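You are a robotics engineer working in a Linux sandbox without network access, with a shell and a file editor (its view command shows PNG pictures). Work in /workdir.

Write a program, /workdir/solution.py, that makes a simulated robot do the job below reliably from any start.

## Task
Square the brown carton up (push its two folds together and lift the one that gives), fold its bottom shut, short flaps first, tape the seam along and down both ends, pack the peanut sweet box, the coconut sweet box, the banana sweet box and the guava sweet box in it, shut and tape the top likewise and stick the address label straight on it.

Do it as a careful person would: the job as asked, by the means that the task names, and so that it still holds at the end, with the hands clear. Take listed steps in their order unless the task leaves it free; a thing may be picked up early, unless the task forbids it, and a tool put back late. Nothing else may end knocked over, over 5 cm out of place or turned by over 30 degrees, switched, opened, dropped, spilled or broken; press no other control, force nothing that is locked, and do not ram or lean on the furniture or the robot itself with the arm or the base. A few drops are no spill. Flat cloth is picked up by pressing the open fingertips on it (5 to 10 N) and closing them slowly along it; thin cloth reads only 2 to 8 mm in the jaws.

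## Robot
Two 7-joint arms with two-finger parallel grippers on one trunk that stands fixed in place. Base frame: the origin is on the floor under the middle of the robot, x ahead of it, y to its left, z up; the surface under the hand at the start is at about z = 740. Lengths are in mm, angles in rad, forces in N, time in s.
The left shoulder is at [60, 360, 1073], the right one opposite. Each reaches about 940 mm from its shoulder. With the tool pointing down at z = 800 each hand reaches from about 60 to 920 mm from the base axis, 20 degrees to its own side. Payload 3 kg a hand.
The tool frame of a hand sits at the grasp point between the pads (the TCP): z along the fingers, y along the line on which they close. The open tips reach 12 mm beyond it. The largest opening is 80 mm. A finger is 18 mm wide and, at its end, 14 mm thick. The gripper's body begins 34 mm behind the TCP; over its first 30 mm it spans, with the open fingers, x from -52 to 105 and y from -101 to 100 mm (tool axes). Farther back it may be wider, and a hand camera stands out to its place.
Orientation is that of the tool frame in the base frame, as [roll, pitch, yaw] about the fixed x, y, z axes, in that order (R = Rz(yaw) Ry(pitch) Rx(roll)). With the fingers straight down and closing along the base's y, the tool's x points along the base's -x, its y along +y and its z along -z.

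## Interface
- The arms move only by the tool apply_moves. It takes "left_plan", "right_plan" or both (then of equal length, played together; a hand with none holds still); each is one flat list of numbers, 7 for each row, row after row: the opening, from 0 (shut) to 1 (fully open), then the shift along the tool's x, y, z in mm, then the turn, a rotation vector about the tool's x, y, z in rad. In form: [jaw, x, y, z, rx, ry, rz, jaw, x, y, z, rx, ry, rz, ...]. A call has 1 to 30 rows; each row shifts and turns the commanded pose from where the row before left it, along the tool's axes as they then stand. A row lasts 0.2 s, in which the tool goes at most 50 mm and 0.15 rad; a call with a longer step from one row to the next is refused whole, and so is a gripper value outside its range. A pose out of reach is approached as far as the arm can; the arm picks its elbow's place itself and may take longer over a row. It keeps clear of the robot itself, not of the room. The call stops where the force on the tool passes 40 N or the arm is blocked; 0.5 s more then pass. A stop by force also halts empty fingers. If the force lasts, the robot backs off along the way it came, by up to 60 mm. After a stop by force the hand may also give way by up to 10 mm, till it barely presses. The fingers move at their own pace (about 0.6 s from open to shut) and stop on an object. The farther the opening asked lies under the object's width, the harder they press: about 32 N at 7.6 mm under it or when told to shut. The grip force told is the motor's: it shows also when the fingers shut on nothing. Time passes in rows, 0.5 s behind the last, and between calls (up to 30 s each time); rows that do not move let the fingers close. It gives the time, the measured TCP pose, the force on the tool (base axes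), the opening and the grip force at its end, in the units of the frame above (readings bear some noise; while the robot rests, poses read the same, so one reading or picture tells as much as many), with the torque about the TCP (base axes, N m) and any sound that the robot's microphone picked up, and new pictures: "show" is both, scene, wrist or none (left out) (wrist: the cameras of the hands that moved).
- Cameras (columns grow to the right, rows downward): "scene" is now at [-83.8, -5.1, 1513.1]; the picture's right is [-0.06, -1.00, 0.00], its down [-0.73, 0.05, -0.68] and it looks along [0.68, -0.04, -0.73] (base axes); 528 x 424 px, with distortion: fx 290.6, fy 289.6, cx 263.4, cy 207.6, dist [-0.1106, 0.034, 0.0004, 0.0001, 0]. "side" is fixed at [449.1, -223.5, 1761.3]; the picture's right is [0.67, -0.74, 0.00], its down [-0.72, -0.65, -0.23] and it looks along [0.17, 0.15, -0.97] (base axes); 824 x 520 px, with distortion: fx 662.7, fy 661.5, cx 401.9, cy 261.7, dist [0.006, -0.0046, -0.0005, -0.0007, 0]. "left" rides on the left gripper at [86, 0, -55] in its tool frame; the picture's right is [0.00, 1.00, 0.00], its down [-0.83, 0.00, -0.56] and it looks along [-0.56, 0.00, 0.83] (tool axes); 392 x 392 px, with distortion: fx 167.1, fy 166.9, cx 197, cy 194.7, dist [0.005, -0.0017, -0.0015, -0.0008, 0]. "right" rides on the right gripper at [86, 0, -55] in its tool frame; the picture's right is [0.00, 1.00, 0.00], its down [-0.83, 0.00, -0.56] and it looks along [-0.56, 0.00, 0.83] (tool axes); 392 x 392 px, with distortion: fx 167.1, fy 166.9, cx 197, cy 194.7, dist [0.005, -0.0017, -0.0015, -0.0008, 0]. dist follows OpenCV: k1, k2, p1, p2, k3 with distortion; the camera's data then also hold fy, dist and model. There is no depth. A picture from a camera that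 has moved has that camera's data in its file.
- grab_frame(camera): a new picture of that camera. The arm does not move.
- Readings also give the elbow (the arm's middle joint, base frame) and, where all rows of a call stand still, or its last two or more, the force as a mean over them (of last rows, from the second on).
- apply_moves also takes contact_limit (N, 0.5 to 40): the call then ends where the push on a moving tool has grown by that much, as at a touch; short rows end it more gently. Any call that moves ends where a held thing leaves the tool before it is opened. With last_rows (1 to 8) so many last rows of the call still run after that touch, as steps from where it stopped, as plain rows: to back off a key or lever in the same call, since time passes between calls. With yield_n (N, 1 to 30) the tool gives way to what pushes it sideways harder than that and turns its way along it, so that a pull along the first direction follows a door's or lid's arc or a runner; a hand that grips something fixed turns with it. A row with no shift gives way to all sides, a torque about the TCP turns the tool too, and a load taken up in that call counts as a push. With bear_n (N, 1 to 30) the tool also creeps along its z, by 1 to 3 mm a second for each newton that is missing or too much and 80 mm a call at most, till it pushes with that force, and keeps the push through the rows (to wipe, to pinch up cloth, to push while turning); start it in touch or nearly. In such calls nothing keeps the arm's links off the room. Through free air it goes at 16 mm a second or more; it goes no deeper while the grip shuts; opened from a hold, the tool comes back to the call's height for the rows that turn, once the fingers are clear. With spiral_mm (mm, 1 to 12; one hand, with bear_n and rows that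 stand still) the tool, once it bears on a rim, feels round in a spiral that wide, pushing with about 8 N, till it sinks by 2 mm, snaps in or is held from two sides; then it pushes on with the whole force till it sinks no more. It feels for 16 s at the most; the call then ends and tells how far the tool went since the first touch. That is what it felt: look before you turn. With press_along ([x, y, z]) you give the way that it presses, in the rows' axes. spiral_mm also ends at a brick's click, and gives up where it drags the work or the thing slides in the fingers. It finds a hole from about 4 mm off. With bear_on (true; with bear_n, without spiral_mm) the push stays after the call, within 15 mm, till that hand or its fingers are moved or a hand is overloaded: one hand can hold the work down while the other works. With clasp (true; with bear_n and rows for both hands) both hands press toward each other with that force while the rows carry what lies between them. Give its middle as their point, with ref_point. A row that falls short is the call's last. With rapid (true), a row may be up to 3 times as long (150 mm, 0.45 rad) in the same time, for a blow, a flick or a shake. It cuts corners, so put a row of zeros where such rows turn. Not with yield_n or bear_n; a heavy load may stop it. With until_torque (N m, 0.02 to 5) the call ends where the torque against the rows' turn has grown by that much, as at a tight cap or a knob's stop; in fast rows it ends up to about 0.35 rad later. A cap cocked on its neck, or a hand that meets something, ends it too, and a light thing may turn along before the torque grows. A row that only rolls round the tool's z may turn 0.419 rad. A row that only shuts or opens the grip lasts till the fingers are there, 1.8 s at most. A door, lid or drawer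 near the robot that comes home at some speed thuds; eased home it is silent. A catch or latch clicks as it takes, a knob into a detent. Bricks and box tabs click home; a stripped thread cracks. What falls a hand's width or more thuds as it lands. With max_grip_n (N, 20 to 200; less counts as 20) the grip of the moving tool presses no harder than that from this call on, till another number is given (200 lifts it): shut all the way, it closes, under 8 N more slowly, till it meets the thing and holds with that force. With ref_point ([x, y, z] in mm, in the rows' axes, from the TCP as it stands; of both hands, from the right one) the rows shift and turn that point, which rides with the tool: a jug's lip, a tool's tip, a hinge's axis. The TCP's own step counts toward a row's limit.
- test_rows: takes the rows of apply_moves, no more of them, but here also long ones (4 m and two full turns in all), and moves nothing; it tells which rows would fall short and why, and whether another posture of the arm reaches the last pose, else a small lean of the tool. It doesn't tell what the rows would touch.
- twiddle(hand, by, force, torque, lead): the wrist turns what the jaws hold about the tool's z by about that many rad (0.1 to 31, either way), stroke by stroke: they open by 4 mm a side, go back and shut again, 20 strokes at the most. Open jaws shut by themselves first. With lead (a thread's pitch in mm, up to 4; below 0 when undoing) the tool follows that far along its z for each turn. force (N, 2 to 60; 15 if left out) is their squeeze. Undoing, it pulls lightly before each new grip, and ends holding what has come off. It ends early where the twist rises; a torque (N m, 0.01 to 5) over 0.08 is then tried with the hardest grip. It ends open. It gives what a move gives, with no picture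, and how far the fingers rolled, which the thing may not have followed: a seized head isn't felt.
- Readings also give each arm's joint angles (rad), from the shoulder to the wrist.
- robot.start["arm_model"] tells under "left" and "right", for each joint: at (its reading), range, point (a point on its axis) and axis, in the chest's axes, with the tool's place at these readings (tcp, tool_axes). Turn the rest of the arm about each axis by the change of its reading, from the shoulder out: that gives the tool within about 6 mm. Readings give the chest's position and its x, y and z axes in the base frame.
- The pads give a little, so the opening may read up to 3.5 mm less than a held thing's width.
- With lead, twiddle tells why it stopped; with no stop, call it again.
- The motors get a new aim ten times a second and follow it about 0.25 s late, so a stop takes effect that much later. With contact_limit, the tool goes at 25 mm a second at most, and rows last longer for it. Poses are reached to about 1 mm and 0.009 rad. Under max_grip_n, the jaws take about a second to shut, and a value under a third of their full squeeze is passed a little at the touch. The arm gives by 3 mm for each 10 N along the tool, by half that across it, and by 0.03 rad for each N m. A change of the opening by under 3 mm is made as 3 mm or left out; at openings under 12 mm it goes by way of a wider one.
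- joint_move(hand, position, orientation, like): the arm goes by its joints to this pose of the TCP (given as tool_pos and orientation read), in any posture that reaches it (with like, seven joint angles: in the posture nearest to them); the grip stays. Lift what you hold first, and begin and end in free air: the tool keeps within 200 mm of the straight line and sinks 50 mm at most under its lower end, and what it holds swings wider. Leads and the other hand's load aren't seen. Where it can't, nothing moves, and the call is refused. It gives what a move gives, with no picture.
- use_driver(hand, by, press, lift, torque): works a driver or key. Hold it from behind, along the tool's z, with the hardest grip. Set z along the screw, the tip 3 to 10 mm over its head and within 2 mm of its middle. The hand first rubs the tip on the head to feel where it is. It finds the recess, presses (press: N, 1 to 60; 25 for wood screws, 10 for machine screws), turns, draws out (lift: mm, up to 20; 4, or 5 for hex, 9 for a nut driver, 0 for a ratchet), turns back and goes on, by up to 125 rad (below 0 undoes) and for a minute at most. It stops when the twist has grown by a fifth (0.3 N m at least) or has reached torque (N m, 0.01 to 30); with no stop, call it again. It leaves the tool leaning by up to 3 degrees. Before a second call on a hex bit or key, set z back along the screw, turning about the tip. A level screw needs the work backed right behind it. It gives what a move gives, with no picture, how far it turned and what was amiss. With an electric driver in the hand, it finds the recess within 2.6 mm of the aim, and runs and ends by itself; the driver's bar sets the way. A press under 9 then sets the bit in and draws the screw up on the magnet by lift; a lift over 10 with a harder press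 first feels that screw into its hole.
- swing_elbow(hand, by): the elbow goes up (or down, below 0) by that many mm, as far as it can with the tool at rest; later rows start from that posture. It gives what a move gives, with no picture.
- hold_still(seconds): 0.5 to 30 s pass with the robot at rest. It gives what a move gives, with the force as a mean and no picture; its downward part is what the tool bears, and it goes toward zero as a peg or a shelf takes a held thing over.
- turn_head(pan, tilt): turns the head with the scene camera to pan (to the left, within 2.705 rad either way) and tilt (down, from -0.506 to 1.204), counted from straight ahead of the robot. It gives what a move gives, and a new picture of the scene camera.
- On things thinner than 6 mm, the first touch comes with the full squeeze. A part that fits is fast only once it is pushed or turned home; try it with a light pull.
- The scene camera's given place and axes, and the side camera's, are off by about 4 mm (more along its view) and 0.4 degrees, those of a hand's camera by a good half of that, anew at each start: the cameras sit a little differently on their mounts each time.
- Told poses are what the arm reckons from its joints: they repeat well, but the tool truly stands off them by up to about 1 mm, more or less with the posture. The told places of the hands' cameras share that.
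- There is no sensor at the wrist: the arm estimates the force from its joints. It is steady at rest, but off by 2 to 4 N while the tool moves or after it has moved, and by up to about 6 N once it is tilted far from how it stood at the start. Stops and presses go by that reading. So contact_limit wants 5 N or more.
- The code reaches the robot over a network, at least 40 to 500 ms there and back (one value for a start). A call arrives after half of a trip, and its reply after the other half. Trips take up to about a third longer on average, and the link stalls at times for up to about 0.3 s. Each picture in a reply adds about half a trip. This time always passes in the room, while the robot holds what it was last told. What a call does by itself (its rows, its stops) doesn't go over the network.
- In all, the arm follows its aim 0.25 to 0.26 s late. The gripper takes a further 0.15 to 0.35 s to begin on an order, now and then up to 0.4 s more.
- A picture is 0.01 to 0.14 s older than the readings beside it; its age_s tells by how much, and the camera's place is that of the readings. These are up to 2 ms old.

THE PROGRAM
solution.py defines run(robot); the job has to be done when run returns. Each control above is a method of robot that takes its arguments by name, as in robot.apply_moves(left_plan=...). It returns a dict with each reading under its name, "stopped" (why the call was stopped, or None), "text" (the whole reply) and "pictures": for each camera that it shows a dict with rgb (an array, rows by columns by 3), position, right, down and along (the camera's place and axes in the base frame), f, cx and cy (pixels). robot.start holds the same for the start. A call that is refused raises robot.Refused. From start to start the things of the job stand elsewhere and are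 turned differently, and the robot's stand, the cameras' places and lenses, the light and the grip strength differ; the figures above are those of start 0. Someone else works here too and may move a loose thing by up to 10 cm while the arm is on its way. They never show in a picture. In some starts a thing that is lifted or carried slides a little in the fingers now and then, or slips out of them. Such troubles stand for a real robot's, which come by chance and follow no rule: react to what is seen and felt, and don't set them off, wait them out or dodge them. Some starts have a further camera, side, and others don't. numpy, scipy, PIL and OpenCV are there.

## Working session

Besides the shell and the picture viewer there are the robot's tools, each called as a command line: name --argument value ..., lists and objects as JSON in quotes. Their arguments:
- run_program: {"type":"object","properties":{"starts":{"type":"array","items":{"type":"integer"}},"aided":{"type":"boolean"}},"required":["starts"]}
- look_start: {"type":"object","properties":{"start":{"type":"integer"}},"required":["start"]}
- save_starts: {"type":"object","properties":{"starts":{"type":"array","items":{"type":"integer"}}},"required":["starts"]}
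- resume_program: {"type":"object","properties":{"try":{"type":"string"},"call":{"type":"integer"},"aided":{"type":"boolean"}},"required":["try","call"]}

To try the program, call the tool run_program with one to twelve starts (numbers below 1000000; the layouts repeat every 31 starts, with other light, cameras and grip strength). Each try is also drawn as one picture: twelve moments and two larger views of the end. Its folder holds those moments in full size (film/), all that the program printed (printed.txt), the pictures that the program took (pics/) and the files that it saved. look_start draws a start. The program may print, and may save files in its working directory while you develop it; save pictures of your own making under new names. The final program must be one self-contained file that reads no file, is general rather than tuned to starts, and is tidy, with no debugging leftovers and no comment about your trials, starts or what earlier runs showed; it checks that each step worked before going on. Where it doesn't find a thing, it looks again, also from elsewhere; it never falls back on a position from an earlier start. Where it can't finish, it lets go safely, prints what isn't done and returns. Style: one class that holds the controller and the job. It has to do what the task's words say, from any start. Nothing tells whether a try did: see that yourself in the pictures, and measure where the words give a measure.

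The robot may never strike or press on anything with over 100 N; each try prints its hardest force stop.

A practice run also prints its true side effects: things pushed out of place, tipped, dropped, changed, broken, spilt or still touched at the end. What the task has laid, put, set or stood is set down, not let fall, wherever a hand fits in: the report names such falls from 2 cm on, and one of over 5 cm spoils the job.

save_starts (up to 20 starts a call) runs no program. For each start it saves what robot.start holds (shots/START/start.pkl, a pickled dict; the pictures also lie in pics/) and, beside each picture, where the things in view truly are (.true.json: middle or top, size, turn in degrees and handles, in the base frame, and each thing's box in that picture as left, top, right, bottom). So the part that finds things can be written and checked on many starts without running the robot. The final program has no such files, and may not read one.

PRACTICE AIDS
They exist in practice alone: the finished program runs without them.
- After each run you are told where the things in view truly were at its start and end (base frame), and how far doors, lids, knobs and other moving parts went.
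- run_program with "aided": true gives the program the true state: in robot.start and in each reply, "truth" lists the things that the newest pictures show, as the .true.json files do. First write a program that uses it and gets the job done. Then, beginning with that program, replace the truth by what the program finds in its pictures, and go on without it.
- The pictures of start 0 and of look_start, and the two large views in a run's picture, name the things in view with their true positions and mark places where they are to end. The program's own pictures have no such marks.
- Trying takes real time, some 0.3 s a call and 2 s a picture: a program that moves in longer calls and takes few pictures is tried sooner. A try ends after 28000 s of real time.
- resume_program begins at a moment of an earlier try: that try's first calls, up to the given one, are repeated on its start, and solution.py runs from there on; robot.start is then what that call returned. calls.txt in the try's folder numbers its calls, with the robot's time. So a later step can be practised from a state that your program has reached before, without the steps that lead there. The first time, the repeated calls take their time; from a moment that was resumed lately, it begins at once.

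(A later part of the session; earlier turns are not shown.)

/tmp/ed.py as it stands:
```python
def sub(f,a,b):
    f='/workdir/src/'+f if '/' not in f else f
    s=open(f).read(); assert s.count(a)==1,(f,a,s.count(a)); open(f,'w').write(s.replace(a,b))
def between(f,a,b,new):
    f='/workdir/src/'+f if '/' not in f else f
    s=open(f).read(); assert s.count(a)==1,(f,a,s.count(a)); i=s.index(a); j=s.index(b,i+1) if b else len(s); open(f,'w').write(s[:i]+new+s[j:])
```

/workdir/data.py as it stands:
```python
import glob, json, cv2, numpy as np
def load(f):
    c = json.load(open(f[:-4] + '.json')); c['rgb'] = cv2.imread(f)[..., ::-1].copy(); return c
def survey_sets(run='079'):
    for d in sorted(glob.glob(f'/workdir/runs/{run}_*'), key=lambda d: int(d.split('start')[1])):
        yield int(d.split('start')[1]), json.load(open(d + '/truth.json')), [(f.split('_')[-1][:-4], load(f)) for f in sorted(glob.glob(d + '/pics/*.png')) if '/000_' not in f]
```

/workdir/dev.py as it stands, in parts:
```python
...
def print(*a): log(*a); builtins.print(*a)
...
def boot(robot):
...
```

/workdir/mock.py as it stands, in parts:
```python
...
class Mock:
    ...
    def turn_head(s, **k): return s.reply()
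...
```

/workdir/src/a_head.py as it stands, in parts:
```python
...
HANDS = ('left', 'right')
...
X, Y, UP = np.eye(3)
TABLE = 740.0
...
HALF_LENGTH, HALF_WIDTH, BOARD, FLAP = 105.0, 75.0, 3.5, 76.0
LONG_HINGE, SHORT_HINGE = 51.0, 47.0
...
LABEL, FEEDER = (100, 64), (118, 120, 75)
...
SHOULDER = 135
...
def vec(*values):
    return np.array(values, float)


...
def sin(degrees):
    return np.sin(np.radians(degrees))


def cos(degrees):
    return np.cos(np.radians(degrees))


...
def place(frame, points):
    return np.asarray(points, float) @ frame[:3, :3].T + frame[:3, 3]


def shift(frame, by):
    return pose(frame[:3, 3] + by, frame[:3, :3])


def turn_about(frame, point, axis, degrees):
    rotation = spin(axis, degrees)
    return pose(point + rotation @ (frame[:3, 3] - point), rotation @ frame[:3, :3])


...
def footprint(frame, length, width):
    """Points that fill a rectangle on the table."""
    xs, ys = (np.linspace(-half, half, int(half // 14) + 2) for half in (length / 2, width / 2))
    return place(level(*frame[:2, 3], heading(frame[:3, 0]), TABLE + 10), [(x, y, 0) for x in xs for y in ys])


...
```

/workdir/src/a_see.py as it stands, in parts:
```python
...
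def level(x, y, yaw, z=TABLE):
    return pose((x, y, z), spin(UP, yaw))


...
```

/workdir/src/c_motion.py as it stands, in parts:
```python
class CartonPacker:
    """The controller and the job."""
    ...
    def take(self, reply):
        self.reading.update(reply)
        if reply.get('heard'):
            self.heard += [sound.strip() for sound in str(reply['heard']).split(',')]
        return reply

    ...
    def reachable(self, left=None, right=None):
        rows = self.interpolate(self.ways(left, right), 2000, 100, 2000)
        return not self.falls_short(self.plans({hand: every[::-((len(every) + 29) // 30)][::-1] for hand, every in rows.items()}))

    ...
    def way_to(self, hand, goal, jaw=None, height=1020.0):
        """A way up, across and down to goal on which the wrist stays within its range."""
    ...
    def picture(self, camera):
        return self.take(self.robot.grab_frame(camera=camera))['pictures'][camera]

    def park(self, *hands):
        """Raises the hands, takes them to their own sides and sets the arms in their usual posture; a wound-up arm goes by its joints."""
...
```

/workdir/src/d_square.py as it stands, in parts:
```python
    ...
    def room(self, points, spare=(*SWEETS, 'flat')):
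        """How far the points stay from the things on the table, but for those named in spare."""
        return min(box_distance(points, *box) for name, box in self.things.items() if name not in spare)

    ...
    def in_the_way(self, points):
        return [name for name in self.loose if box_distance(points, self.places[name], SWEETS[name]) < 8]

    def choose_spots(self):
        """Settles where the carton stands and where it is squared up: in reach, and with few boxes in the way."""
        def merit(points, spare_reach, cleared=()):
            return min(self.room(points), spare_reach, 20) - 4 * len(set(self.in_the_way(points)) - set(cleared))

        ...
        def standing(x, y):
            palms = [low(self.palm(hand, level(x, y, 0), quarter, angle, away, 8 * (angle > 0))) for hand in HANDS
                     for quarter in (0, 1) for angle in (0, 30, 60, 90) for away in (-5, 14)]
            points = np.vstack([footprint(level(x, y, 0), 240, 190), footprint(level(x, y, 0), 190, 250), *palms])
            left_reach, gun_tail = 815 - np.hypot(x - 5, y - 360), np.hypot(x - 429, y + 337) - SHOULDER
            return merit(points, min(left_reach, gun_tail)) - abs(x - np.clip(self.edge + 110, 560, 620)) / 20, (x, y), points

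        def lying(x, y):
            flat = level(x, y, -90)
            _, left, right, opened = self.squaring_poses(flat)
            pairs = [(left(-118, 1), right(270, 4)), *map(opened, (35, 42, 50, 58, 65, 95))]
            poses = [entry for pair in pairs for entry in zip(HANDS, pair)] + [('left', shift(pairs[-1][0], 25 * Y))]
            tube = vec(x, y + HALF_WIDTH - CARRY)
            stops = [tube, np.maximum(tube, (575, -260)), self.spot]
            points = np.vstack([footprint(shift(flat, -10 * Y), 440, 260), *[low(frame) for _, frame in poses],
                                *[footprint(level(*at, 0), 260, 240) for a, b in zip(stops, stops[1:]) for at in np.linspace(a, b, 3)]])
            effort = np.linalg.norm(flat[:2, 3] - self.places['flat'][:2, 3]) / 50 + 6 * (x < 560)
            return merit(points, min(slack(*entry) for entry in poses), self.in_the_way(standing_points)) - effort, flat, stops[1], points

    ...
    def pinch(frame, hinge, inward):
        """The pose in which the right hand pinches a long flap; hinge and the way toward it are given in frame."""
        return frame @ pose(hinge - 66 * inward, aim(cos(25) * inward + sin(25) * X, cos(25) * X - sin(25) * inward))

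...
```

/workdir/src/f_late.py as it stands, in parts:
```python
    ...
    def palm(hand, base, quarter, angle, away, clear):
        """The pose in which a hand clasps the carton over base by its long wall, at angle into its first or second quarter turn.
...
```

View /workdir/runs/122_start365/film.png

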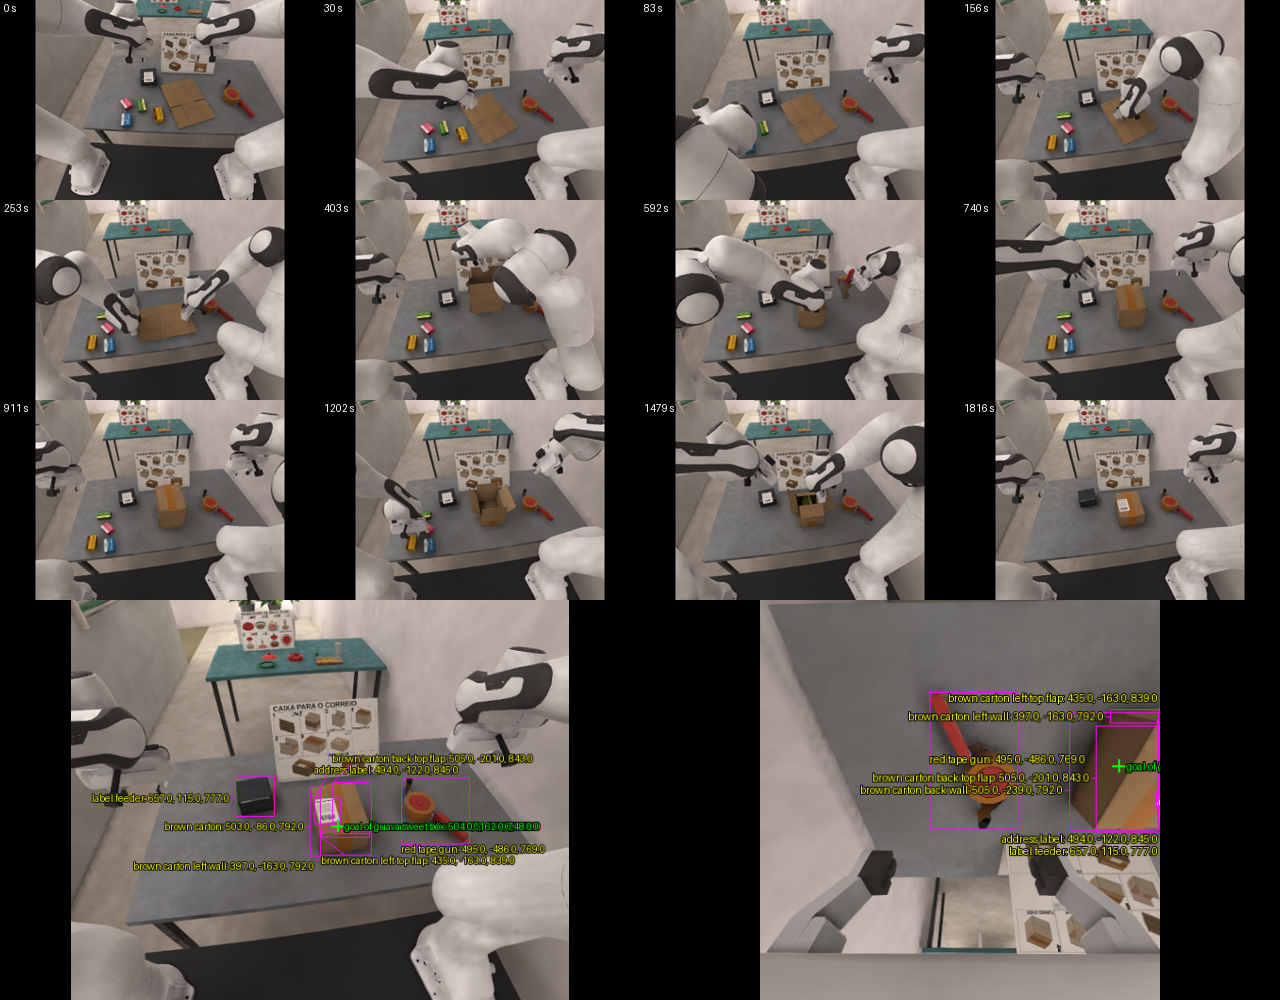

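```bash
cd /workdir && ls runs/122_start365/film; ls runs/122_start365/pics | grep -v json | tr '\n' ' ' | cut -c1-2200; sed -n '/STEP tape call/,/STEP turn_over/p' runs/122_start365/out.txt | grep -v -E "^    (left|right)" | cut -c1-130; grep -E "run_tape" runs/122_start365/moves.txt | cut -c1-130 | sed -n '17,21p;33,42p' 
```

```text
00_0s.png
01_30s.png
02_83s.png
03_156s.png
04_253s.png
05_403s.png
06_592s.png
07_740s.png
08_911s.png
09_1202s.png
10_1479s.png
11_1816s.png
000_left.png 000_right.png 000_scene.png 000_side.png 003_scene.png 004_scene.png 005_scene.png 008_scene.png 009_scene.png 012_right.png 016_right.png 023_left.png 027_left.png 031_left.png 034_left.png 038_left.png 042_right.png 049_left.png 053_left.png 056_left.png 076_left.png 080_left.png 083_left.png 1002_right.png 1017_right.png 1020_right.png 1039_right.png 1072_right.png 1077_right.png 107_right.png 1097_left.png 1098_right.png 1101_right.png 1107_left.png 1110_left.png 1114_left.png 1123_right.png 1136_left.png 113_right.png 1142_left.png 1143_right.png 1149_left.png 1164_left.png 131_right.png 137_right.png 151_right.png 157_right.png 171_right.png 179_left.png 180_right.png 225_left.png 226_right.png 233_left.png 234_right.png 263_left.png 265_right.png 293_left.png 295_right.png 305_left.png 306_right.png 328_left.png 329_right.png 360_left.png 361_right.png 364_right.png 379_right.png 382_right.png 400_right.png 449_right.png 453_right.png 493_left.png 494_right.png 498_right.png 512_right.png 515_right.png 533_right.png 581_right.png 587_right.png 626_left.png 627_right.png 630_right.png 644_right.png 647_right.png 669_right.png 717_right.png 722_right.png 743_left.png 744_right.png 747_right.png 783_left.png 784_right.png 794_left.png 795_right.png 798_left.png 801_left.png 804_left.png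 815_right.png 830_left.png 833_left.png 836_left.png 839_left.png 850_right.png 865_left.png 868_left.png 871_left.png 874_left.png 884_right.png 900_left.png 903_left.png 906_left.png 909_left.png 919_right.png 935_left.png 945_left.png 946_right.png 966_left.png 967_right.png 998_left.png 999_right.png 
STEP tape call 319 t 551
  #322 see gun True 0.94 [ 484.4 -482.4] 24.4 
  #336 confirm:790<grip_gun:1195 gun [-1.5 -1.9  0.2] 0.98
  #339 confirm:790<grip_gun:1197 gun [ 1.3 -1.3  0.1] 0.99
  #356 gun_has_slid:1351<take_gun:1336 handle [ 0.1 -0.3 -1.5] 0.96
  tape False rrrrrrrrrrr
  #403 gun_has_slid:1351<tape:1423 handle [ 0.8 -1.2  1.4] 0.98
  #407 gun_has_slid:1351<put_gun_down:1359 handle [ 0.7 -1.   1.5] 0.96
TROUBLE 425 tape:1434<persist:1720 the tape does not come off the gun
  #447 fit_carton:821<fit_carton:1827 card [ 494.1 -162.7   -1.3  123.   153.   117.7   91.4] 0.90
  #450 see gun True 0.94 [ 485.4 -484.7] 24.8 
  #464 confirm:790<grip_gun:1195 gun [-1.9 -2.3  0.2] 0.98
  #467 confirm:790<grip_gun:1197 gun [ 1.2 -1.1  0.2] 0.99
  #484 gun_has_slid:1351<take_gun:1336 handle [ 1.8 -1.5 -1.7] 0.95
  tape False rrrrrrrrrrrr
  #531 gun_has_slid:1351<tape:1423 handle [-0.9 -0.2  3. ] 0.97
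  #536 gun_has_slid:1351<put_gun_down:1359 handle [-0.4 -0.   2.6] 0.94
TROUBLE 553 tape:1434<persist:1720 the tape does not come off the gun
  #575 fit_carton:821<fit_carton:1827 card [ 494.3 -162.3   -1.7  121.2  146.5  115.3   96.1] 0.90
  #578 see gun True 0.95 [ 487.4 -484.7] 25.2 
  #592 confirm:790<grip_gun:1195 gun [-1.1 -2.3 -0.3] 0.97
  #595 confirm:790<grip_gun:1197 gun [ 0.9 -1.4 -0.2] 0.99
  #616 gun_has_slid:1351<take_gun:1336 handle [ 0.9 -0.4 -1.6] 0.96
  tape True rrrrrrrrrrrrrr
  #663 gun_has_slid:1351<tape:1423 handle [-0.1 -0.   2.9] 0.98
  #668 gun_has_slid:1351<put_gun_down:1359 handle [-0.1  0.3  3.2] 0.96
  #689 fit_carton:821<fit_carton:1827 card [ 494.7 -164.1   -0.9   90.6   94.    85.2   92.6] 0.91
STEP return_gun call 689 t 1097
  #692 see gun True 0.94 [ 492.4 -486.3] 25.5 
STEP turn_over call 695 t 1107
396 t=671 run_tape:1411<run_tape:1847 r[ 264 -164 1043] F[ 2.1 -2.3 -4.7] g22.8 
398 t=673 run_tape:1411<run_tape:1847 r[ 264 -164 1019] F[ 2.4 -2.7 -4.8] g22.8 
400 t=675 run_tape:1414<run_tape:1847 r[ 244 -164 1019] F[ 6.1 -2.5 -6.6] g22.8 
402 t=679 run_tape:1415<run_tape:1847 l[ 499   45 1033] F[ 0.7  0.3 -2.8] g79.9 r[ 352 -166 1166] F[ 5.4 -3.6 -4.6] g22.8 
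486 t=793 run_tape:1389<run_tape:1847 r[ 635 -172 1056] F[ 5.4 -3.1 -5. ] g22.1 
516 t=844 run_tape:1409<run_tape:1847 r[ 254 -164 1052] F[ 5.8 -2.7 -4.2] g22.8 
518 t=846 run_tape:1411<run_tape:1847 r[ 266 -164 1045] F[ 2.3 -1.4 -4.6] g23.1 
520 t=848 run_tape:1411<run_tape:1847 r[ 266 -164 1021] F[ 3.4 -2.1 -3.5] g23.1 
522 t=852 run_tape:1409<run_tape:1847 r[ 254 -164 1053] F[ 4.3 -2.4 -5.5] g23.1 
524 t=855 run_tape:1411<run_tape:1847 r[ 268 -164 1045] F[ 1.5 -1.8 -4.6] g23.4 
526 t=857 run_tape:1411<run_tape:1847 r[ 268 -164 1022] F[ 3.4 -2.2 -4. ] g23.4 
528 t=860 run_tape:1414<run_tape:1847 r[ 245 -164 1021] F[ 6.2 -3.3 -4.5] g23.4 
530 t=863 run_tape:1415<run_tape:1847 l[ 499   43 1033] F[-1.3  1.8 -1.2] g79.5 r[ 354 -166 1169] F[ 6.3 -1.9 -4.1] g23.4 
618 t=984 run_tape:1389<run_tape:1847 r[ 636 -174 1054] F[ 5.7 -2.8 -5.5] g22.1 
620 t=988 run_tape:1391<run_tape:1847 r[ 612 -175 1058] F[10.2 -1.4 -7. ] g22.4 rip
```

```bash
cd /workdir && python3 - <<'EOF'
from PIL import Image
d='runs/122_start365/'
ims=[Image.open(d+'film/07_740s.png'),Image.open(d+'film/08_911s.png'),Image.open(d+'film/11_1816s.png')]
print([i.size for i in ims])
W,H=ims[0].size
out=Image.new('RGB',(1260,420))
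for k,i in enumerate(ims):
    out.paste(i.crop((int(W*.42),int(H*.36),int(W*.68),int(H*.36)+int(W*.26))).resize((420,420),Image.LANCZOS),(420*k,0))
out.save('/tmp/a.png')
EOF
```

```text
[(640, 400), (640, 400), (640, 400)]
```

View /tmp/a.png

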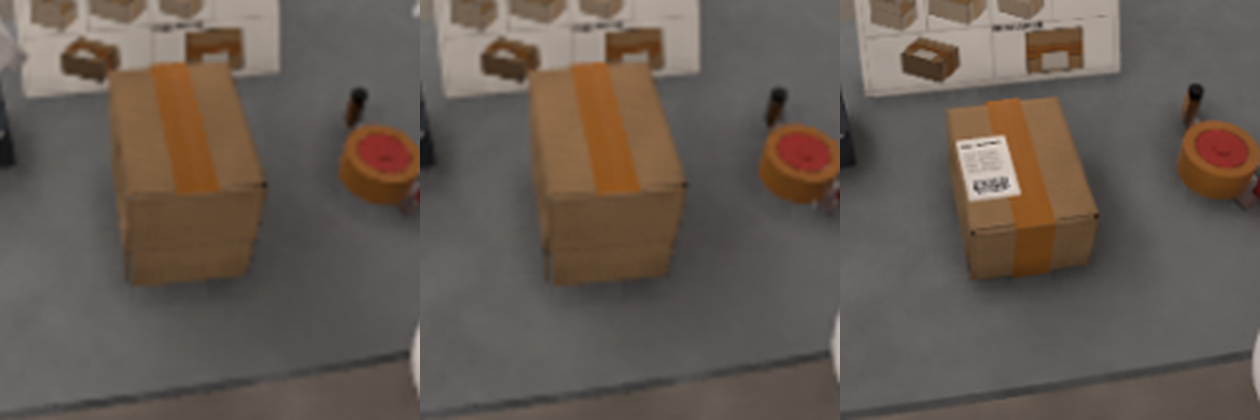

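```bash
cd /workdir && python3 - <<'EOF'
from PIL import Image
d='runs/122_start365/pics/'
names=['743_left','744_right','747_right','783_left','784_right','794_left']
out=Image.new('RGB',(1176,784))
for k,n in enumerate(names):
    out.paste(Image.open(d+n+'.png').convert('RGB').crop((76,20,316,260)).resize((392,392),Image.LANCZOS),(392*(k%3),392*(k//3)))
out.save('/tmp/a.png')
EOF
grep -c . runs/122_start365/calls.txt; grep -h "  tape" runs/1{09,11,14,22}_*/out.txt | sort | uniq -c | sort -rn
```

```text
1103
     43   tape True rrrrrrrrrrrrrrs
     28   tape True rrrrrrrrrrrrrrrs
     15   tape True rrrrrrrrrrrrrs
      2   tape True rrrrrrrrrrrrs
      1   tape True rrrrrrrrrrrrrrrsrs
      1   tape True rrrrrrrrrrrrrr
      1   tape False rsrrrrrrrrrrrs
      1   tape False rrrrrrrrrrrrr
      1   tape False rrrrrrrrrrrr
      1   tape False rrrrrrrrrrr
```

View /tmp/a.png

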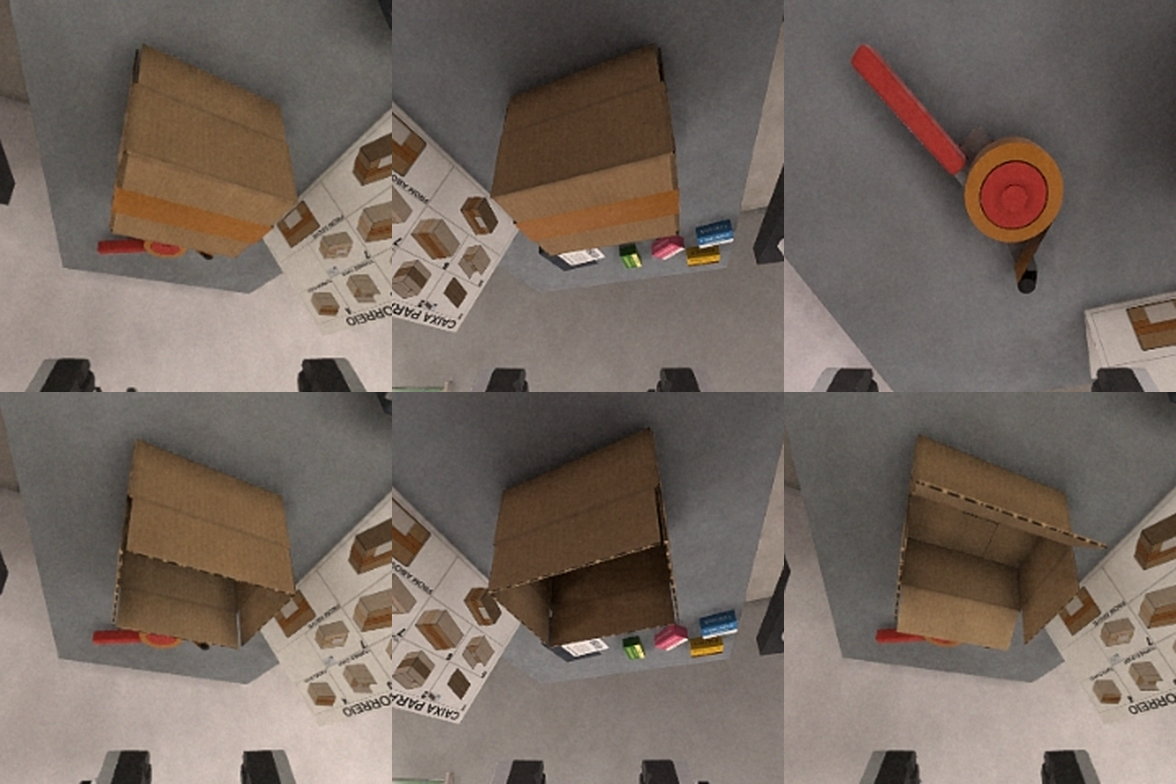

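```bash
cd /workdir && cat > exp/peek.py <<'EOF'

def run(robot):
    s = boot(robot); s.park(*HANDS)
    s.take(s.robot.turn_head(pan=-0.25, tilt=0.85)); s.picture('scene')
EOF
./mk exp/peek.py 122_start365 turn_over
```

```text
try 122_start365 call 695 ['695 1107.2 s apply_moves\n']
```

resume_program --try "122_start365" --call 695 --aided false

```text
start 365: the program ran to its end; ended at 1117 s after 5 calls; force stops 0; side effects: none; picture: runs/123_start365/film.png
truly, at the start (base frame, mm): brown carton middle [411.0, -177.0, 742.0], turned 20.0 degrees; peanut sweet box middle [352.0, 32.0, 759.0], turned -167.0 degrees; brown carton inside top [426.0, -219.0, 818.0], turned 20.0 degrees; coconut sweet box middle [306.0, 219.0, 757.0], turned -173.0 degrees; banana sweet box middle [416.0, 143.0, 755.0], turned 15.0 degrees; guava sweet box middle [424.0, 241.0, 758.0], turned -140.0 degrees; address label middle [624.0, 111.0, 815.0], turned -83.0 degrees; brown carton back bottom flap middle [582.0, -209.0, 751.0], turned to 0.0 degrees (shut 90.0, open 0.0); label feeder middle [657.0, 115.0, 777.0], turned -83.0 degrees; brown carton back wall middle [551.0, -125.0, 751.0], turned to 178.0 degrees (shut 90.0, open 0.0); brown carton front bottom flap middle [441.0, -260.0, 742.0], turned to 0.0 degrees (shut 90.0, open 0.0); brown carton left bottom flap middle [411.0, -267.0, 748.0], turned to 0.0 degrees (shut 90.0, open 0.0); brown carton left wall middle [382.0, -187.0, 748.0], turned to 2.0 degrees (shut 90.0, open 0.0); brown carton back top flap middle [521.0, -42.0, 751.0], turned to 0.0 degrees (shut 90.0, open 0.0); brown carton front top flap middle [380.0, -93.0, 742.0], turned to 0.0 degrees (shut 90.0, open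 0.0); leaflet middle [851.0, -180.0, 873.0], turned -90.0 degrees
truly, at the end (base frame, mm): brown carton middle [497.0, -89.0, 866.0], turned 178.0 degrees; peanut sweet box middle [333.0, 325.0, 759.0], turned -179.0 degrees; brown carton inside top [495.0, -166.0, 911.0], turned 178.0 degrees; coconut sweet box middle [306.0, 219.0, 757.0], turned -173.0 degrees; banana sweet box middle [533.0, 275.0, 755.0], turned -90.0 degrees; guava sweet box middle [424.0, 241.0, 758.0], turned -140.0 degrees; address label middle [624.0, 111.0, 815.0], turned -83.0 degrees; red tape gun middle [494.0, -486.0, 769.0], turned 26.0 degrees; brown carton back wall middle [491.0, -243.0, 866.0], turned to 90.4 degrees (shut 90.0, open 0.0); brown carton back bottom flap middle [493.0, -204.0, 917.0], turned to 90.2 degrees (shut 90.0, open 0.0); brown carton right bottom flap middle [425.0, -164.0, 913.0], turned to 90.0 degrees (shut 90.0, open 0.0); brown carton back top flap middle [491.0, -242.0, 778.0], turned to 1.5 degrees (shut 90.0, open 0.0); brown carton left bottom flap middle [563.0, -168.0, 913.0], turned to 90.0 degrees (shut 90.0, open 0.0); brown carton right wall middle [387.0, -163.0, 866.0], turned to 89.6 degrees (shut 90.0, open 0.0); brown carton front bottom flap middle [496.0, -127.0, 917.0], turned to 90.3 degrees (shut 90.0, open 0.0); label feeder middle [657.0, 115.0, 777.0], turned -83.0 degrees
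truly, parts that move: brown carton back bottom flap turns from 90 (shut) to 0 (open) degrees: 0 at the start, -76.6 to 90.3 on the way, 90.2 at the end; brown carton back wall turns from 90 (shut) to 0 (open) degrees: 178 at the start, 45 to 178 on the way, 90.4 at the end; brown carton front bottom flap turns from 90 (shut) to 0 (open) degrees: 0 at the start, -76.7 to 90.3 on the way, 90.3 at the end; brown carton left bottom flap turns from 90 (shut) to 0 (open) degrees: 0 at the start, 0 to 104.6 on the way, 90 at the end; brown carton left wall turns from 90 (shut) to 0 (open) degrees: 2 at the start, 2 to 135 on the way, 89.6 at the end; brown carton back top flap turns from 90 (shut) to 0 (open) degrees: 0 at the start, 0 to 2.7 on the way, 1.5 at the end; brown carton front top flap turns from 90 (shut) to 0 (open) degrees: 0 at the start, -0.7 to 4.5 on the way, -0.1 at the end; brown carton left top flap turns from 90 (shut) to 0 (open) degrees: 0 at the start, 0 to 0 on the way, -0 at the end
```

```bash
cd /workdir && ls runs/123_start365/pics | grep -v json; python3 - <<'EOF'
from PIL import Image
import glob
f=sorted(glob.glob('runs/123_start365/pics/*scene.png'))[-1]
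Image.open(f).crop((184,130,344,290)).resize((480,480),Image.LANCZOS).save('/tmp/a.png')
EOF
```

```text
757_scene.png
758_scene.png
```

View /tmp/a.png

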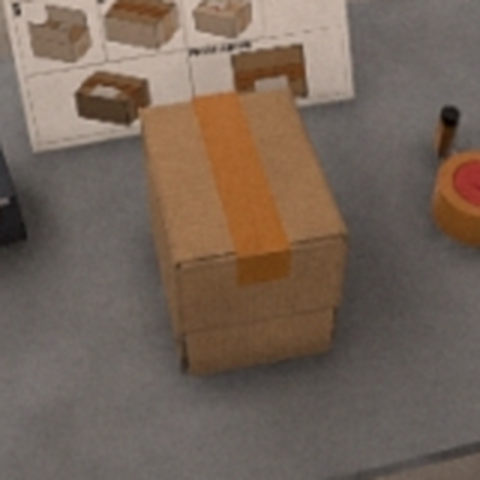

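```bash
cd /workdir && cat off.py | head -30; cat > /tmp/spots.py <<'EOF'
import glob, pickle, re, numpy as np, sys
sys.path.insert(0,'/workdir')
src=''.join(open(f).read() for f in sorted(glob.glob('/workdir/src/*.py')))
g={}; exec(src,g); globals().update(g)
seen={}
for d in sorted(glob.glob('/workdir/runs/1[012]*_start*'),reverse=True):
    try: ck=pickle.load(open(d+'/ck.pkl','rb'))
    except Exception: continue
    L=int(d.split('start')[1])%31
    if 'square_up' in ck and L not in seen and 'back' in ck['square_up'][1]: seen[L]=(d,ck['square_up'][1])
pickle.dump(seen,open('/tmp/layouts.pkl','wb'))
for L in sorted(seen):
    d,st=seen[L]; s=CartonPacker.__new__(CartonPacker); s.__dict__.update(st)
    if s.spot[0]>530: continue
    def low(frame):
        p=place(frame,s.hand_points); return p[p[:,2]<TABLE+FEEDER[2]+20]
    def standing(x,y):
        palms=[low(s.palm(h,level(x,y,0),q,a,aw,8*(a>0))) for h in HANDS for q in (0,1) for a in (0,30,60,90) for aw in (-5,14)]
        pts=np.vstack([footprint(level(x,y,0),240,190),footprint(level(x,y,0),190,250),*palms])
        return min(s.room(pts),815-np.hypot(x-5,y-360),np.hypot(x-429,y+337)-SHOULDER,20), len(s.in_the_way(pts)), y
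    print(L,d[-12:],'edge',s.edge,'spot',s.spot,[(x,*np.round(max((standing(x,y) for y in range(-270,-59,15)),key=lambda r:r[0]-4*r[1])).astype(int).tolist()) for x in (505,520,535,550,565)])
print(sorted(seen))
EOF
python3 /tmp/spots.py
```

```text
"""offline access to the perception: exec(open('off.py').read())"""
import glob, json, re, sys, time
exec(''.join(open(f).read() for f in sorted(glob.glob('/workdir/src/*.py'))))
np.set_printoptions(suppress=True, precision=1, linewidth=200)
import data, kin
class Off(CartonPacker):
    def __init__(s):
        s.reading = {}; s.hand_points = np.vstack([lattice(*p) for p in HAND_PARTS]); s.greys = {}; s.edge = 500.; s.things = {}; s.mounts = {h: [] for h in HANDS}; s.places = {}; s.loose = list(SWEETS)
    def picture(s, cam): return s.pic
    def see(s, cam, pic, frames=None, gaps=None, elbows=None):
        s.pic = pic
        for h in HANDS:
            T = (frames or {}).get(h, pose((380, 560 * SIDE[h], 1100), tool()))
            if h == cam:
                R = vec(pic['right'], pic['down'], pic['along']).T @ vec((0, 1, 0), (-.826, 0, -.563), (-.563, 0, .826)); T = pose(pic['position'] - R @ vec(86, 0, -55), R)
            s.reading.update({h + '_tool_pos': T[:3, 3], h + '_orientation': Rotation.from_matrix(T[:3, :3]).as_euler('xyz'), h + '_finger_gap': (gaps or {}).get(h, 80), h + '_elbow': (elbows or {}).get(h, (0, 420 * SIDE[h], 1400))})
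        v = s.view(cam); v.pic = pic; return v
def show(v, shapes=(), k=2, ev=None):
    p = v.pic; lens = vec((p['f'], 0, p['cx']), (0, p['fy'], p['cy']), (0, 0, 1))
    im = cv2.undistort(p['rgb'], lens, vec(*p['dist']))[..., ::-1] if ev is None else np.uint8(np.dstack([(evidence(v, ev) + 1) * 110] * 3))
    im = cv2.resize(np.uint8(im * (0.6 + 0.4 * v.seen[..., None])), None, fx=k, fy=k, interpolation=cv2.INTER_CUBIC)
    for sh in shapes:
        for part in sh: cv2.polylines(im, [cv2.convexHull(np.int32((project(v, part)[0] + .5) * k * 16 - 8))], True, (0, 255, 0), 1, cv2.LINE_AA, 4)
    return im

import pickle
def off(run, ck=None):
    d = glob.glob('/workdir/runs/' + run)[0]; c = pickle.load(open(d + '/ck.pkl', 'rb')); o = Off(); o.__dict__.update(c[ck or list(c)[-1]][1]); o.dir = d
    o.shot = lambda n, **k: (lambda f: o.see(f.split('_')[-1][:-4], data.load(f), **k))(glob.glob(f'{d}/pics/{n:03d}_*.png')[0])
    return o
5 122_start377 edge 440.0 spot (np.float64(525.0), -225) [(505, 18, 1, -195), (520, 10, 1, -210), (535, 9, 0, -240), (550, 4, 0, -240), (565, -6, 0, -240)]
24 122_start396 edge 256.0 spot (np.int64(505), -180) [(505, 20, 0, -180), (520, 17, 0, -150), (535, 15, 0, -150), (550, 14, 0, -135), (565, 14, 0, -135)]
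26 122_start367 edge 248.0 spot (np.int64(505), -210) [(505, 11, 0, -210), (520, 7, 0, -225), (535, 7, 0, -240), (550, 7, 0, -225), (565, 5, 0, -225)]
[0, 1, 2, 3, 4, 5, 6, 7, 8, 9, 10, 12, 13, 14, 15, 16, 17, 18, 19, 20, 21, 22, 23, 24, 25, 26, 27, 28, 29, 30]
```

```bash
cd /workdir && cat > exp/reach.py <<'EOF'

def run(robot):
    s = boot(robot); s.things = {}; s.park(*HANDS)
    def ok(x, y, yaw, angle=90):
        tube = level(x, y, yaw, TABLE + HALF_WIDTH + BOARD)
        grasp = s.pinch(tube, vec(HALF_WIDTH * cos(angle), -LONG_HINGE, HALF_WIDTH * sin(angle) + 1.5), cos(22) * Y - sin(22) * UP)
        ready = shift(grasp, -28 * tube[:3, 1])
        approach = [*s.way_to('right', shift(ready, 45 * UP), 1.0), ready, grasp]
        tipping = [shift(turn_about(grasp, tube[:3, 3], -tube[:3, 0], turn), np.interp(turn, [0, 15, 45], [0, 45, 75]) * UP)
                   for turn in (5, 10, 15, 30, 45, 60, 70)]
        return s.reachable(right=approach + tipping)
    xs = range(500, 741, 20); print(list(xs))
    for y in range(-440, -159, 40):
        print(y, '  '.join(''.join('#' if ok(x, y, yaw) else '.' for x in xs) for yaw in (-84, -90, -97)))
EOF
./mk exp/reach.py 122_start367 square_up
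```

```text
try 122_start367 call 33 ['33 37.4 s grab_frame\n']
```

resume_program --try "122_start367" --call 33 --aided false

```text
start 367: the program ran to its end; ended at 120 s after 315 calls; force stops 0; side effects: none; picture: runs/124_start367/film.png
truly, at the start (base frame, mm): brown carton middle [409.0, -249.0, 742.0], turned -101.0 degrees; peanut sweet box middle [334.0, 4.0, 759.0], turned 135.0 degrees; brown carton inside top [365.0, -241.0, 818.0], turned -101.0 degrees; coconut sweet box middle [362.0, 251.0, 757.0], turned 3.0 degrees; banana sweet box middle [500.0, -29.0, 755.0], turned -153.0 degrees; guava sweet box middle [402.0, 109.0, 758.0], turned 1.0 degrees; address label middle [634.0, -29.0, 815.0], turned -72.0 degrees; brown carton back top flap middle [469.0, -413.0, 751.0], turned to 0.0 degrees (shut 90.0, open 0.0); brown carton front top flap middle [496.0, -265.0, 742.0], turned to 0.0 degrees (shut 90.0, open 0.0); brown carton left top flap middle [498.0, -235.0, 748.0], turned to 0.0 degrees (shut 90.0, open 0.0); brown carton back wall middle [381.0, -396.0, 751.0], turned to 178.0 degrees (shut 90.0, open 0.0); label feeder middle [665.0, -18.0, 777.0], turned -72.0 degrees; leaflet middle [842.0, -332.0, 873.0], turned -89.0 degrees; red tape gun middle [542.0, -594.0, 769.0], turned -1.0 degrees; brown carton left wall middle [415.0, -219.0, 748.0], turned to 2.0 degrees (shut 90.0, open 0.0); brown carton back bottom flap middle [294.0, -380.0, 751.0], turned to 0.0 degrees (shut 90.0, open 0.0)
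truly, at the end (base frame, mm): brown carton middle [409.0, -249.0, 742.0], turned -101.0 degrees; peanut sweet box middle [334.0, 4.0, 759.0], turned 135.0 degrees; brown carton inside top [365.0, -241.0, 818.0], turned -101.0 degrees; coconut sweet box middle [362.0, 251.0, 757.0], turned 3.0 degrees; banana sweet box middle [500.0, -29.0, 755.0], turned -153.0 degrees; guava sweet box middle [402.0, 109.0, 758.0], turned 1.0 degrees; address label middle [634.0, -29.0, 815.0], turned -72.0 degrees; brown carton back top flap middle [469.0, -413.0, 751.0], turned to 0.0 degrees (shut 90.0, open 0.0); red tape gun middle [542.0, -594.0, 769.0], turned -1.0 degrees; brown carton back wall middle [381.0, -396.0, 751.0], turned to 178.0 degrees (shut 90.0, open 0.0); brown carton back bottom flap middle [294.0, -380.0, 751.0], turned to 0.0 degrees (shut 90.0, open 0.0); brown carton front top flap middle [496.0, -265.0, 742.0], turned to 0.0 degrees (shut 90.0, open 0.0); brown carton left top flap middle [498.0, -235.0, 748.0], turned to 0.0 degrees (shut 90.0, open 0.0); brown carton left wall middle [415.0, -219.0, 748.0], turned to 2.0 degrees (shut 90.0, open 0.0); brown carton front bottom flap middle [322.0, -232.0, 742.0], turned to 0.0 degrees (shut 90.0, open 0.0)
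truly, parts that move: brown carton back top flap turns from 90 (shut) to 0 (open) degrees: 0 at the start, 0 to 0 on the way, 0 at the end; brown carton front top flap turns from 90 (shut) to 0 (open) degrees: 0 at the start, 0 to 0 on the way, 0 at the end; brown carton left top flap turns from 90 (shut) to 0 (open) degrees: 0 at the start, 0 to 0 on the way, 0 at the end; brown carton back wall turns from 90 (shut) to 0 (open) degrees: 178 at the start, 178 to 178 on the way, 178 at the end; brown carton left wall turns from 90 (shut) to 0 (open) degrees: 2 at the start, 2 to 2 on the way, 2 at the end; brown carton back bottom flap turns from 90 (shut) to 0 (open) degrees: 0 at the start, 0 to 0 on the way, 0 at the end; brown carton front bottom flap turns from 90 (shut) to 0 (open) degrees: 0 at the start, 0 to 0 on the way, 0 at the end; brown carton left bottom flap turns from 90 (shut) to 0 (open) degrees: 0 at the start, 0 to 0 on the way, 0 at the end
[500, 520, 540, 560, 580, 600, 620, 640, 660, 680, 700, 720, 740]
-440 .......######  ....#########  ...##########
-400 ....#########  ....#########  ...##########
-360 ....#########  ...##########  ...##########
-320 ...##########  ...##########  ...##########
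-280 ...##########  ...##########  .############
-240 ...##########  ..###########  #############
-200 ..###########  #############  #############
-160 #############  ############.  ############.
```

```bash
cd /workdir && cat > /tmp/plan.py <<'EOF'
import glob, pickle, numpy as np, sys
from multiprocessing import Pool
exec(''.join(open(f).read() for f in sorted(glob.glob('/workdir/src/*.py'))))
seen=pickle.load(open('/tmp/layouts.pkl','rb'))
def one(L):
    s=CartonPacker.__new__(CartonPacker); s.__dict__.update(seen[L][1]); s.choose_spots()
    return f"{L} flat {np.int32(s.flat_spot[:2,3])} tube {np.int32(s.tube_spot)} spot {np.int32(s.spot)} room {s.room(s.reserved):.0f} {[n[0] for n in s.in_the_way(s.reserved)]}"
with Pool(4) as p: print('\n'.join(p.map(one,sorted(seen))))
EOF
python3 /tmp/plan.py > /tmp/p0.txt
python3 - <<'EOF'
exec(open('/tmp/ed.py').read())
f='src/d_square.py'
sub(f,'''            left_reach, gun_tail = 815 - np.hypot(x - 5, y - 360), np.hypot(x - 429, y + 337) - SHOULDER
            return merit(points, min(left_reach, gun_tail)) - abs''','''            left_reach, gun_tail, gun_tilt = 815 - np.hypot(x - 5, y - 360), np.hypot(x - 429, y + 337) - SHOULDER, (x - 450) / 5
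            return merit(points, min(left_reach, gun_tail, gun_tilt)) - abs''')
sub(f,'''            stops = [tube, np.maximum(tube, (575, -260)), self.spot]
''','''            stops = [tube, vec(max(x, 585), tube[1]), self.spot]
''')
EOF
python3 /tmp/plan.py > /tmp/p1.txt; paste -d'|' /tmp/p0.txt /tmp/p1.txt | sed "s/'//g; s/, //g" | awk -F'|' '{a=$1;b=$2; gsub(/tube \[[^]]*\]/,"",a); gsub(/tube \[[^]]*\]/,"",b); if (a!=b) print $1 "  ->  " $2}'
```

```text
24 flat [ 440 -120] tube [ 575 -172] spot [ 505 -180] room 23 [pb]  ->  24 flat [ 440 -120] tube [ 585 -172] spot [ 535 -150] room 15 [pb]
```

```bash
cd /workdir; cat exp/drop.py
```

```text
def run(robot):
    s = boot(robot); across = np.cross(UP, s.along); end = 108.5
    def at(along, up, tilt, side=0):
        roller = s.centre + along * s.along + (LID + up) * UP + side * across
        return gun_frame(roller, -sin(tilt) * s.along - cos(tilt) * UP, sin(tilt) * UP - cos(tilt) * s.along) @ s.in_gun
    drops = {'a': lambda: [at(end + 35, -47, -8, -140)], 'b': lambda: [at(end + 35, -47, -8, -140), at(end + 35, -47, -8, -30)],
             'c': lambda: [at(0, 40, 0, -200), at(-60, 50, -18, -40)], 'd': lambda: [at(0, 40, 0, -200), at(-10, 35, -5, -120)],
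             'e': lambda: [at(0, -60, 0, -200)], 'f': lambda: [at(end + 35, -47, -8, -140), at(end + 35, -47, -8, -80)]}
    for k in DROPS:
        NOW.step = 'drop ' + k; NOW.brief.clear(); s.fetch_gun(); s.take_gun(); s.put_down.clear()
        s.move(right=drops[k](), step=25)
        s.move(right=[(None, 0.6)] * 2); s.wait(2); s.retreat(); s.checkpoint('drop' + k)
        log('RECOVER', k, s.robot.n); s.find_carton()
        r = s.persist(partial(s.return_gun, (20, 10)))
        print(k, str(r)[:50], *NOW.brief[-3:])
        if r: return
DROPS = "eadfbc"
```

```bash
cd /workdir && ./mk exp/drop.py 122_start359 return_gun
```

```text
try 122_start359 call 375 ['375 666.8 s grab_frame\n']
```

resume_program --try "122_start359" --call 375 --aided true

```text
start 359: the program ran to its end; ended at 2053 s after 818 calls; force stops 0; side effects: parcel gun on the floor; picture: runs/125_start359/film.png
truly, at the start (base frame, mm): brown carton middle [668.0, -228.0, 742.0], turned -99.0 degrees; peanut sweet box middle [759.0, 198.0, 759.0], turned -154.0 degrees; brown carton inside top [624.0, -221.0, 818.0], turned -99.0 degrees; coconut sweet box middle [548.0, 120.0, 757.0], turned -39.0 degrees; banana sweet box middle [626.0, 13.0, 755.0], turned 144.0 degrees; guava sweet box middle [549.0, 215.0, 758.0], turned -170.0 degrees; address label middle [813.0, 60.0, 815.0], turned -90.0 degrees; brown carton back bottom flap middle [556.0, -362.0, 751.0], turned to 0.0 degrees (shut 90.0, open 0.0); brown carton back wall middle [644.0, -376.0, 751.0], turned to 178.0 degrees (shut 90.0, open 0.0); brown carton front bottom flap middle [580.0, -214.0, 742.0], turned to 0.0 degrees (shut 90.0, open 0.0); brown carton left bottom flap middle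 [589.0, -185.0, 748.0], turned to 0.0 degrees (shut 90.0, open 0.0); brown carton left wall middle [673.0, -198.0, 748.0], turned to 2.0 degrees (shut 90.0, open 0.0); brown carton back top flap middle [732.0, -390.0, 751.0], turned to 0.0 degrees (shut 90.0, open 0.0); brown carton front top flap middle [755.0, -242.0, 742.0], turned to 0.0 degrees (shut 90.0, open 0.0); brown carton left top flap middle [756.0, -212.0, 748.0], turned to 0.0 degrees (shut 90.0, open 0.0); red tape gun middle [714.0, -616.0, 769.0], turned 10.0 degrees
truly, at the end (base frame, mm): brown carton middle [583.0, -101.0, 866.0], turned -180.0 degrees; peanut sweet box middle [747.0, 223.0, 759.0], turned 91.0 degrees; brown carton inside top [583.0, -178.0, 911.0], turned -180.0 degrees; coconut sweet box middle [548.0, 120.0, 757.0], turned -39.0 degrees; banana sweet box middle [673.0, 75.0, 755.0], turned 135.0 degrees; guava sweet box middle [549.0, 215.0, 758.0], turned -170.0 degrees; address label middle [813.0, 60.0, 815.0], turned -90.0 degrees; brown carton back wall middle [583.0, -255.0, 866.0], turned to 90.2 degrees (shut 90.0, open 0.0); brown carton back bottom flap middle [583.0, -216.0, 917.0], turned to 90.3 degrees (shut 90.0, open 0.0); brown carton right bottom flap middle [514.0, -178.0, 913.0], turned to 90.0 degrees (shut 90.0, open 0.0); brown carton right wall middle [476.0, -178.0, 866.0], turned to 89.8 degrees (shut 90.0, open 0.0); brown carton back top flap middle [583.0, -254.0, 778.0], turned to 1.3 degrees (shut 90.0, open 0.0); brown carton left bottom flap middle [652.0, -178.0, 913.0], turned to 90.0 degrees (shut 90.0, open 0.0); brown carton front bottom flap middle [583.0, -139.0, 917.0], turned to 90.3 degrees (shut 90.0, open 0.0); brown carton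 right top flap middle [476.0, -178.0, 782.0], turned to 0.0 degrees (shut 90.0, open 0.0)
truly, parts that move: brown carton back bottom flap turns from 90 (shut) to 0 (open) degrees: 0 at the start, -76.5 to 90.3 on the way, 90.3 at the end; brown carton back wall turns from 90 (shut) to 0 (open) degrees: 178 at the start, 45 to 178 on the way, 90.2 at the end; brown carton front bottom flap turns from 90 (shut) to 0 (open) degrees: 0 at the start, -75.9 to 90.3 on the way, 90.3 at the end; brown carton left bottom flap turns from 90 (shut) to 0 (open) degrees: 0 at the start, 0 to 104.6 on the way, 90 at the end; brown carton left wall turns from 90 (shut) to 0 (open) degrees: 2 at the start, 2 to 135 on the way, 89.8 at the end; brown carton back top flap turns from 90 (shut) to 0 (open) degrees: 0 at the start, -0.1 to 2.4 on the way, 1.3 at the end; brown carton front top flap turns from 90 (shut) to 0 (open) degrees: 0 at the start, -0.1 to 3.7 on the way, 0.9 at the end; brown carton left top flap turns from 90 (shut) to 0 (open) degrees: 0 at the start, 0 to 0 on the way, 0 at the end
e the gun cannot be seen clearly [drop e #847 find:782 the gun cannot be seen clearly] [drop e #1012 find:782 the gun cannot be seen clearly] [drop e #1175 find:782 the gun cannot be seen clearly]
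```

```bash
cd /workdir; grep -E "MOVED|RECOVER|see gun" runs/125_start359/out.txt | cut -c1-170 | head -24; grep -E "run:|take_gun" runs/125_start359/moves.txt | cut -c1-150 | head; python3 - <<'EOF'
from PIL import Image
import glob
f=sorted(glob.glob('runs/125_start359/film/*.png')); print(f)
EOF
```

```text
  #378 see gun True 0.91 [ 716.4 -620.4] 10.3 err [ 0.4 -2.4] 0.3
  MOVED red tape gun [ 634. -380. 1001.]@719.9 -> [ 640. -391.  789.]@722.3 yaw 177.0 tilt 90
RECOVER e 431
  #438 see gun False 0.97 [ 716.4 -620.4] 10.3 err [  76.4 -229.4] 13.3
  #442 see gun False 0.40 [ 716.4 -620.4] 10.3 err [  76.4 -229.4] 13.3
  #444 see gun False 0.44 [ 716.4 -620.4] 10.3 err [  76.4 -229.4] 13.3
  #446 see gun False 0.40 [ 716.4 -620.4] 10.3 err [  76.4 -229.4] 13.3
  #452 see gun False 0.00 [ 716.4 -620.4] 10.3 err [  76.4 -229.4] 13.3
  #458 see gun False 0.00 [ 716.4 -620.4] 10.3 err [  76.4 -229.4] 13.3
  #464 see gun False -0.00 [ 716.4 -620.4] 10.3 err [  76.4 -229.4] 13.3
  #470 see gun True 0.75 [ 664.6 -310.9] 130.2 err [24.6 80.1] 43.2
  #473 see gun True 0.59 [ 640.5 -392.2] 176.8 err [ 0.5 -1.2] -0.2
  #476 see gun True 0.97 [ 640.2 -391.2] 177.0 err [ 0.2 -0.2] -0.0
  MOVED red tape gun [ 640. -392.  789.]@849.9 -> [ 533. -440.  791.]@857.3 yaw 160.0 tilt 46
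  #498 see gun False 0.00 [ 538.5 -403.6] 154.8 err [ 6.5 33.4] -4.2
  #502 see gun False -0.72 [ 538.5 -403.6] 154.8 err [ 6.5 33.4] -4.2
  #504 see gun False -0.81 [ 538.5 -403.6] 154.8 err [ 6.5 33.4] -4.2
  #506 see gun False -0.77 [ 538.5 -403.6] 154.8 err [ 6.5 33.4] -4.2
  #512 see gun False 0.00 [ 538.5 -403.6] 154.8 err [ 6.5 33.4] -4.2
  #518 see gun False 0.00 [ 538.5 -403.6] 154.8 err [ 6.5 33.4] -4.2
  #524 see gun False 0.00 [ 538.5 -403.6] 154.8 err [ 6.5 33.4] -4.2
  #530 see gun False 0.43 [ 538.5 -403.6] 154.8 err [ 6.5 33.4] -4.2
  #537 see gun False 0.00 [ 538.5 -403.6] 154.8 err [ 6.5 33.4] -4.2
  #543 see gun False 0.00 [ 538.5 -403.6] 154.8 err [ 6.5 33.4] -4.2
384 t=685 grip_gun:1194<take_gun:1330 r[ 680 -645  821] F[ 0.3  0.5 -1.8] g48.1 
387 t=689 grip_gun:1196<take_gun:1330 r[ 680 -645  776] F[ 0.9  0.2 -1.5] g48.1 
390 t=693 grip_gun:1199<take_gun:1330 r[ 680 -645  775] F[ 1.6 -0.4 -1.7] g21.8 
394 t=704 take_gun:1333<take_gun:1844 r[ 632 -477  941] F[ 0.1  5.3 -5.8] g21.8 
406 t=716 take_gun:1335<take_gun:1844 r[ 632 -477  978] F[ 0.4  3.7 -6.3] g21.8 
410 t=720 run:1888<<module>:75 r[ 617 -386 1040] F[-0.3  4.  -5.6] g21.8 
412 t=722 run:1889<<module>:75 r[ 617 -386 1040] F[ 0.3  4.1 -1.2] g48.1 thud
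415 t=727 retreat:578<run:1889 l[ 513   14 1141] F[-1.1  3.   0.1] g79.9 
421 t=734 retreat:578<run:1889 r[ 617 -386 1040] F[-0.2  4.2 -1.4] g64.0 
['runs/125_start359/film/00_0s.png', 'runs/125_start359/film/01_1138s.png', 'runs/125_start359/film/02_1359s.png', 'runs/125_start359/film/03_1520s.png', 'runs/125_start359/film/04_1644s.png', 'runs/125_start359/film/05_1710s.png', 'runs/125_start359/film/06_1799s.png', 'runs/125_start359/film/07_1861s.png', 'runs/125_start359/film/08_1920s.png', 'runs/125_start359/film/09_1928s.png', 'runs/125_start359/film/10_1986s.png', 'runs/125_start359/film/11_2053s.png']
```

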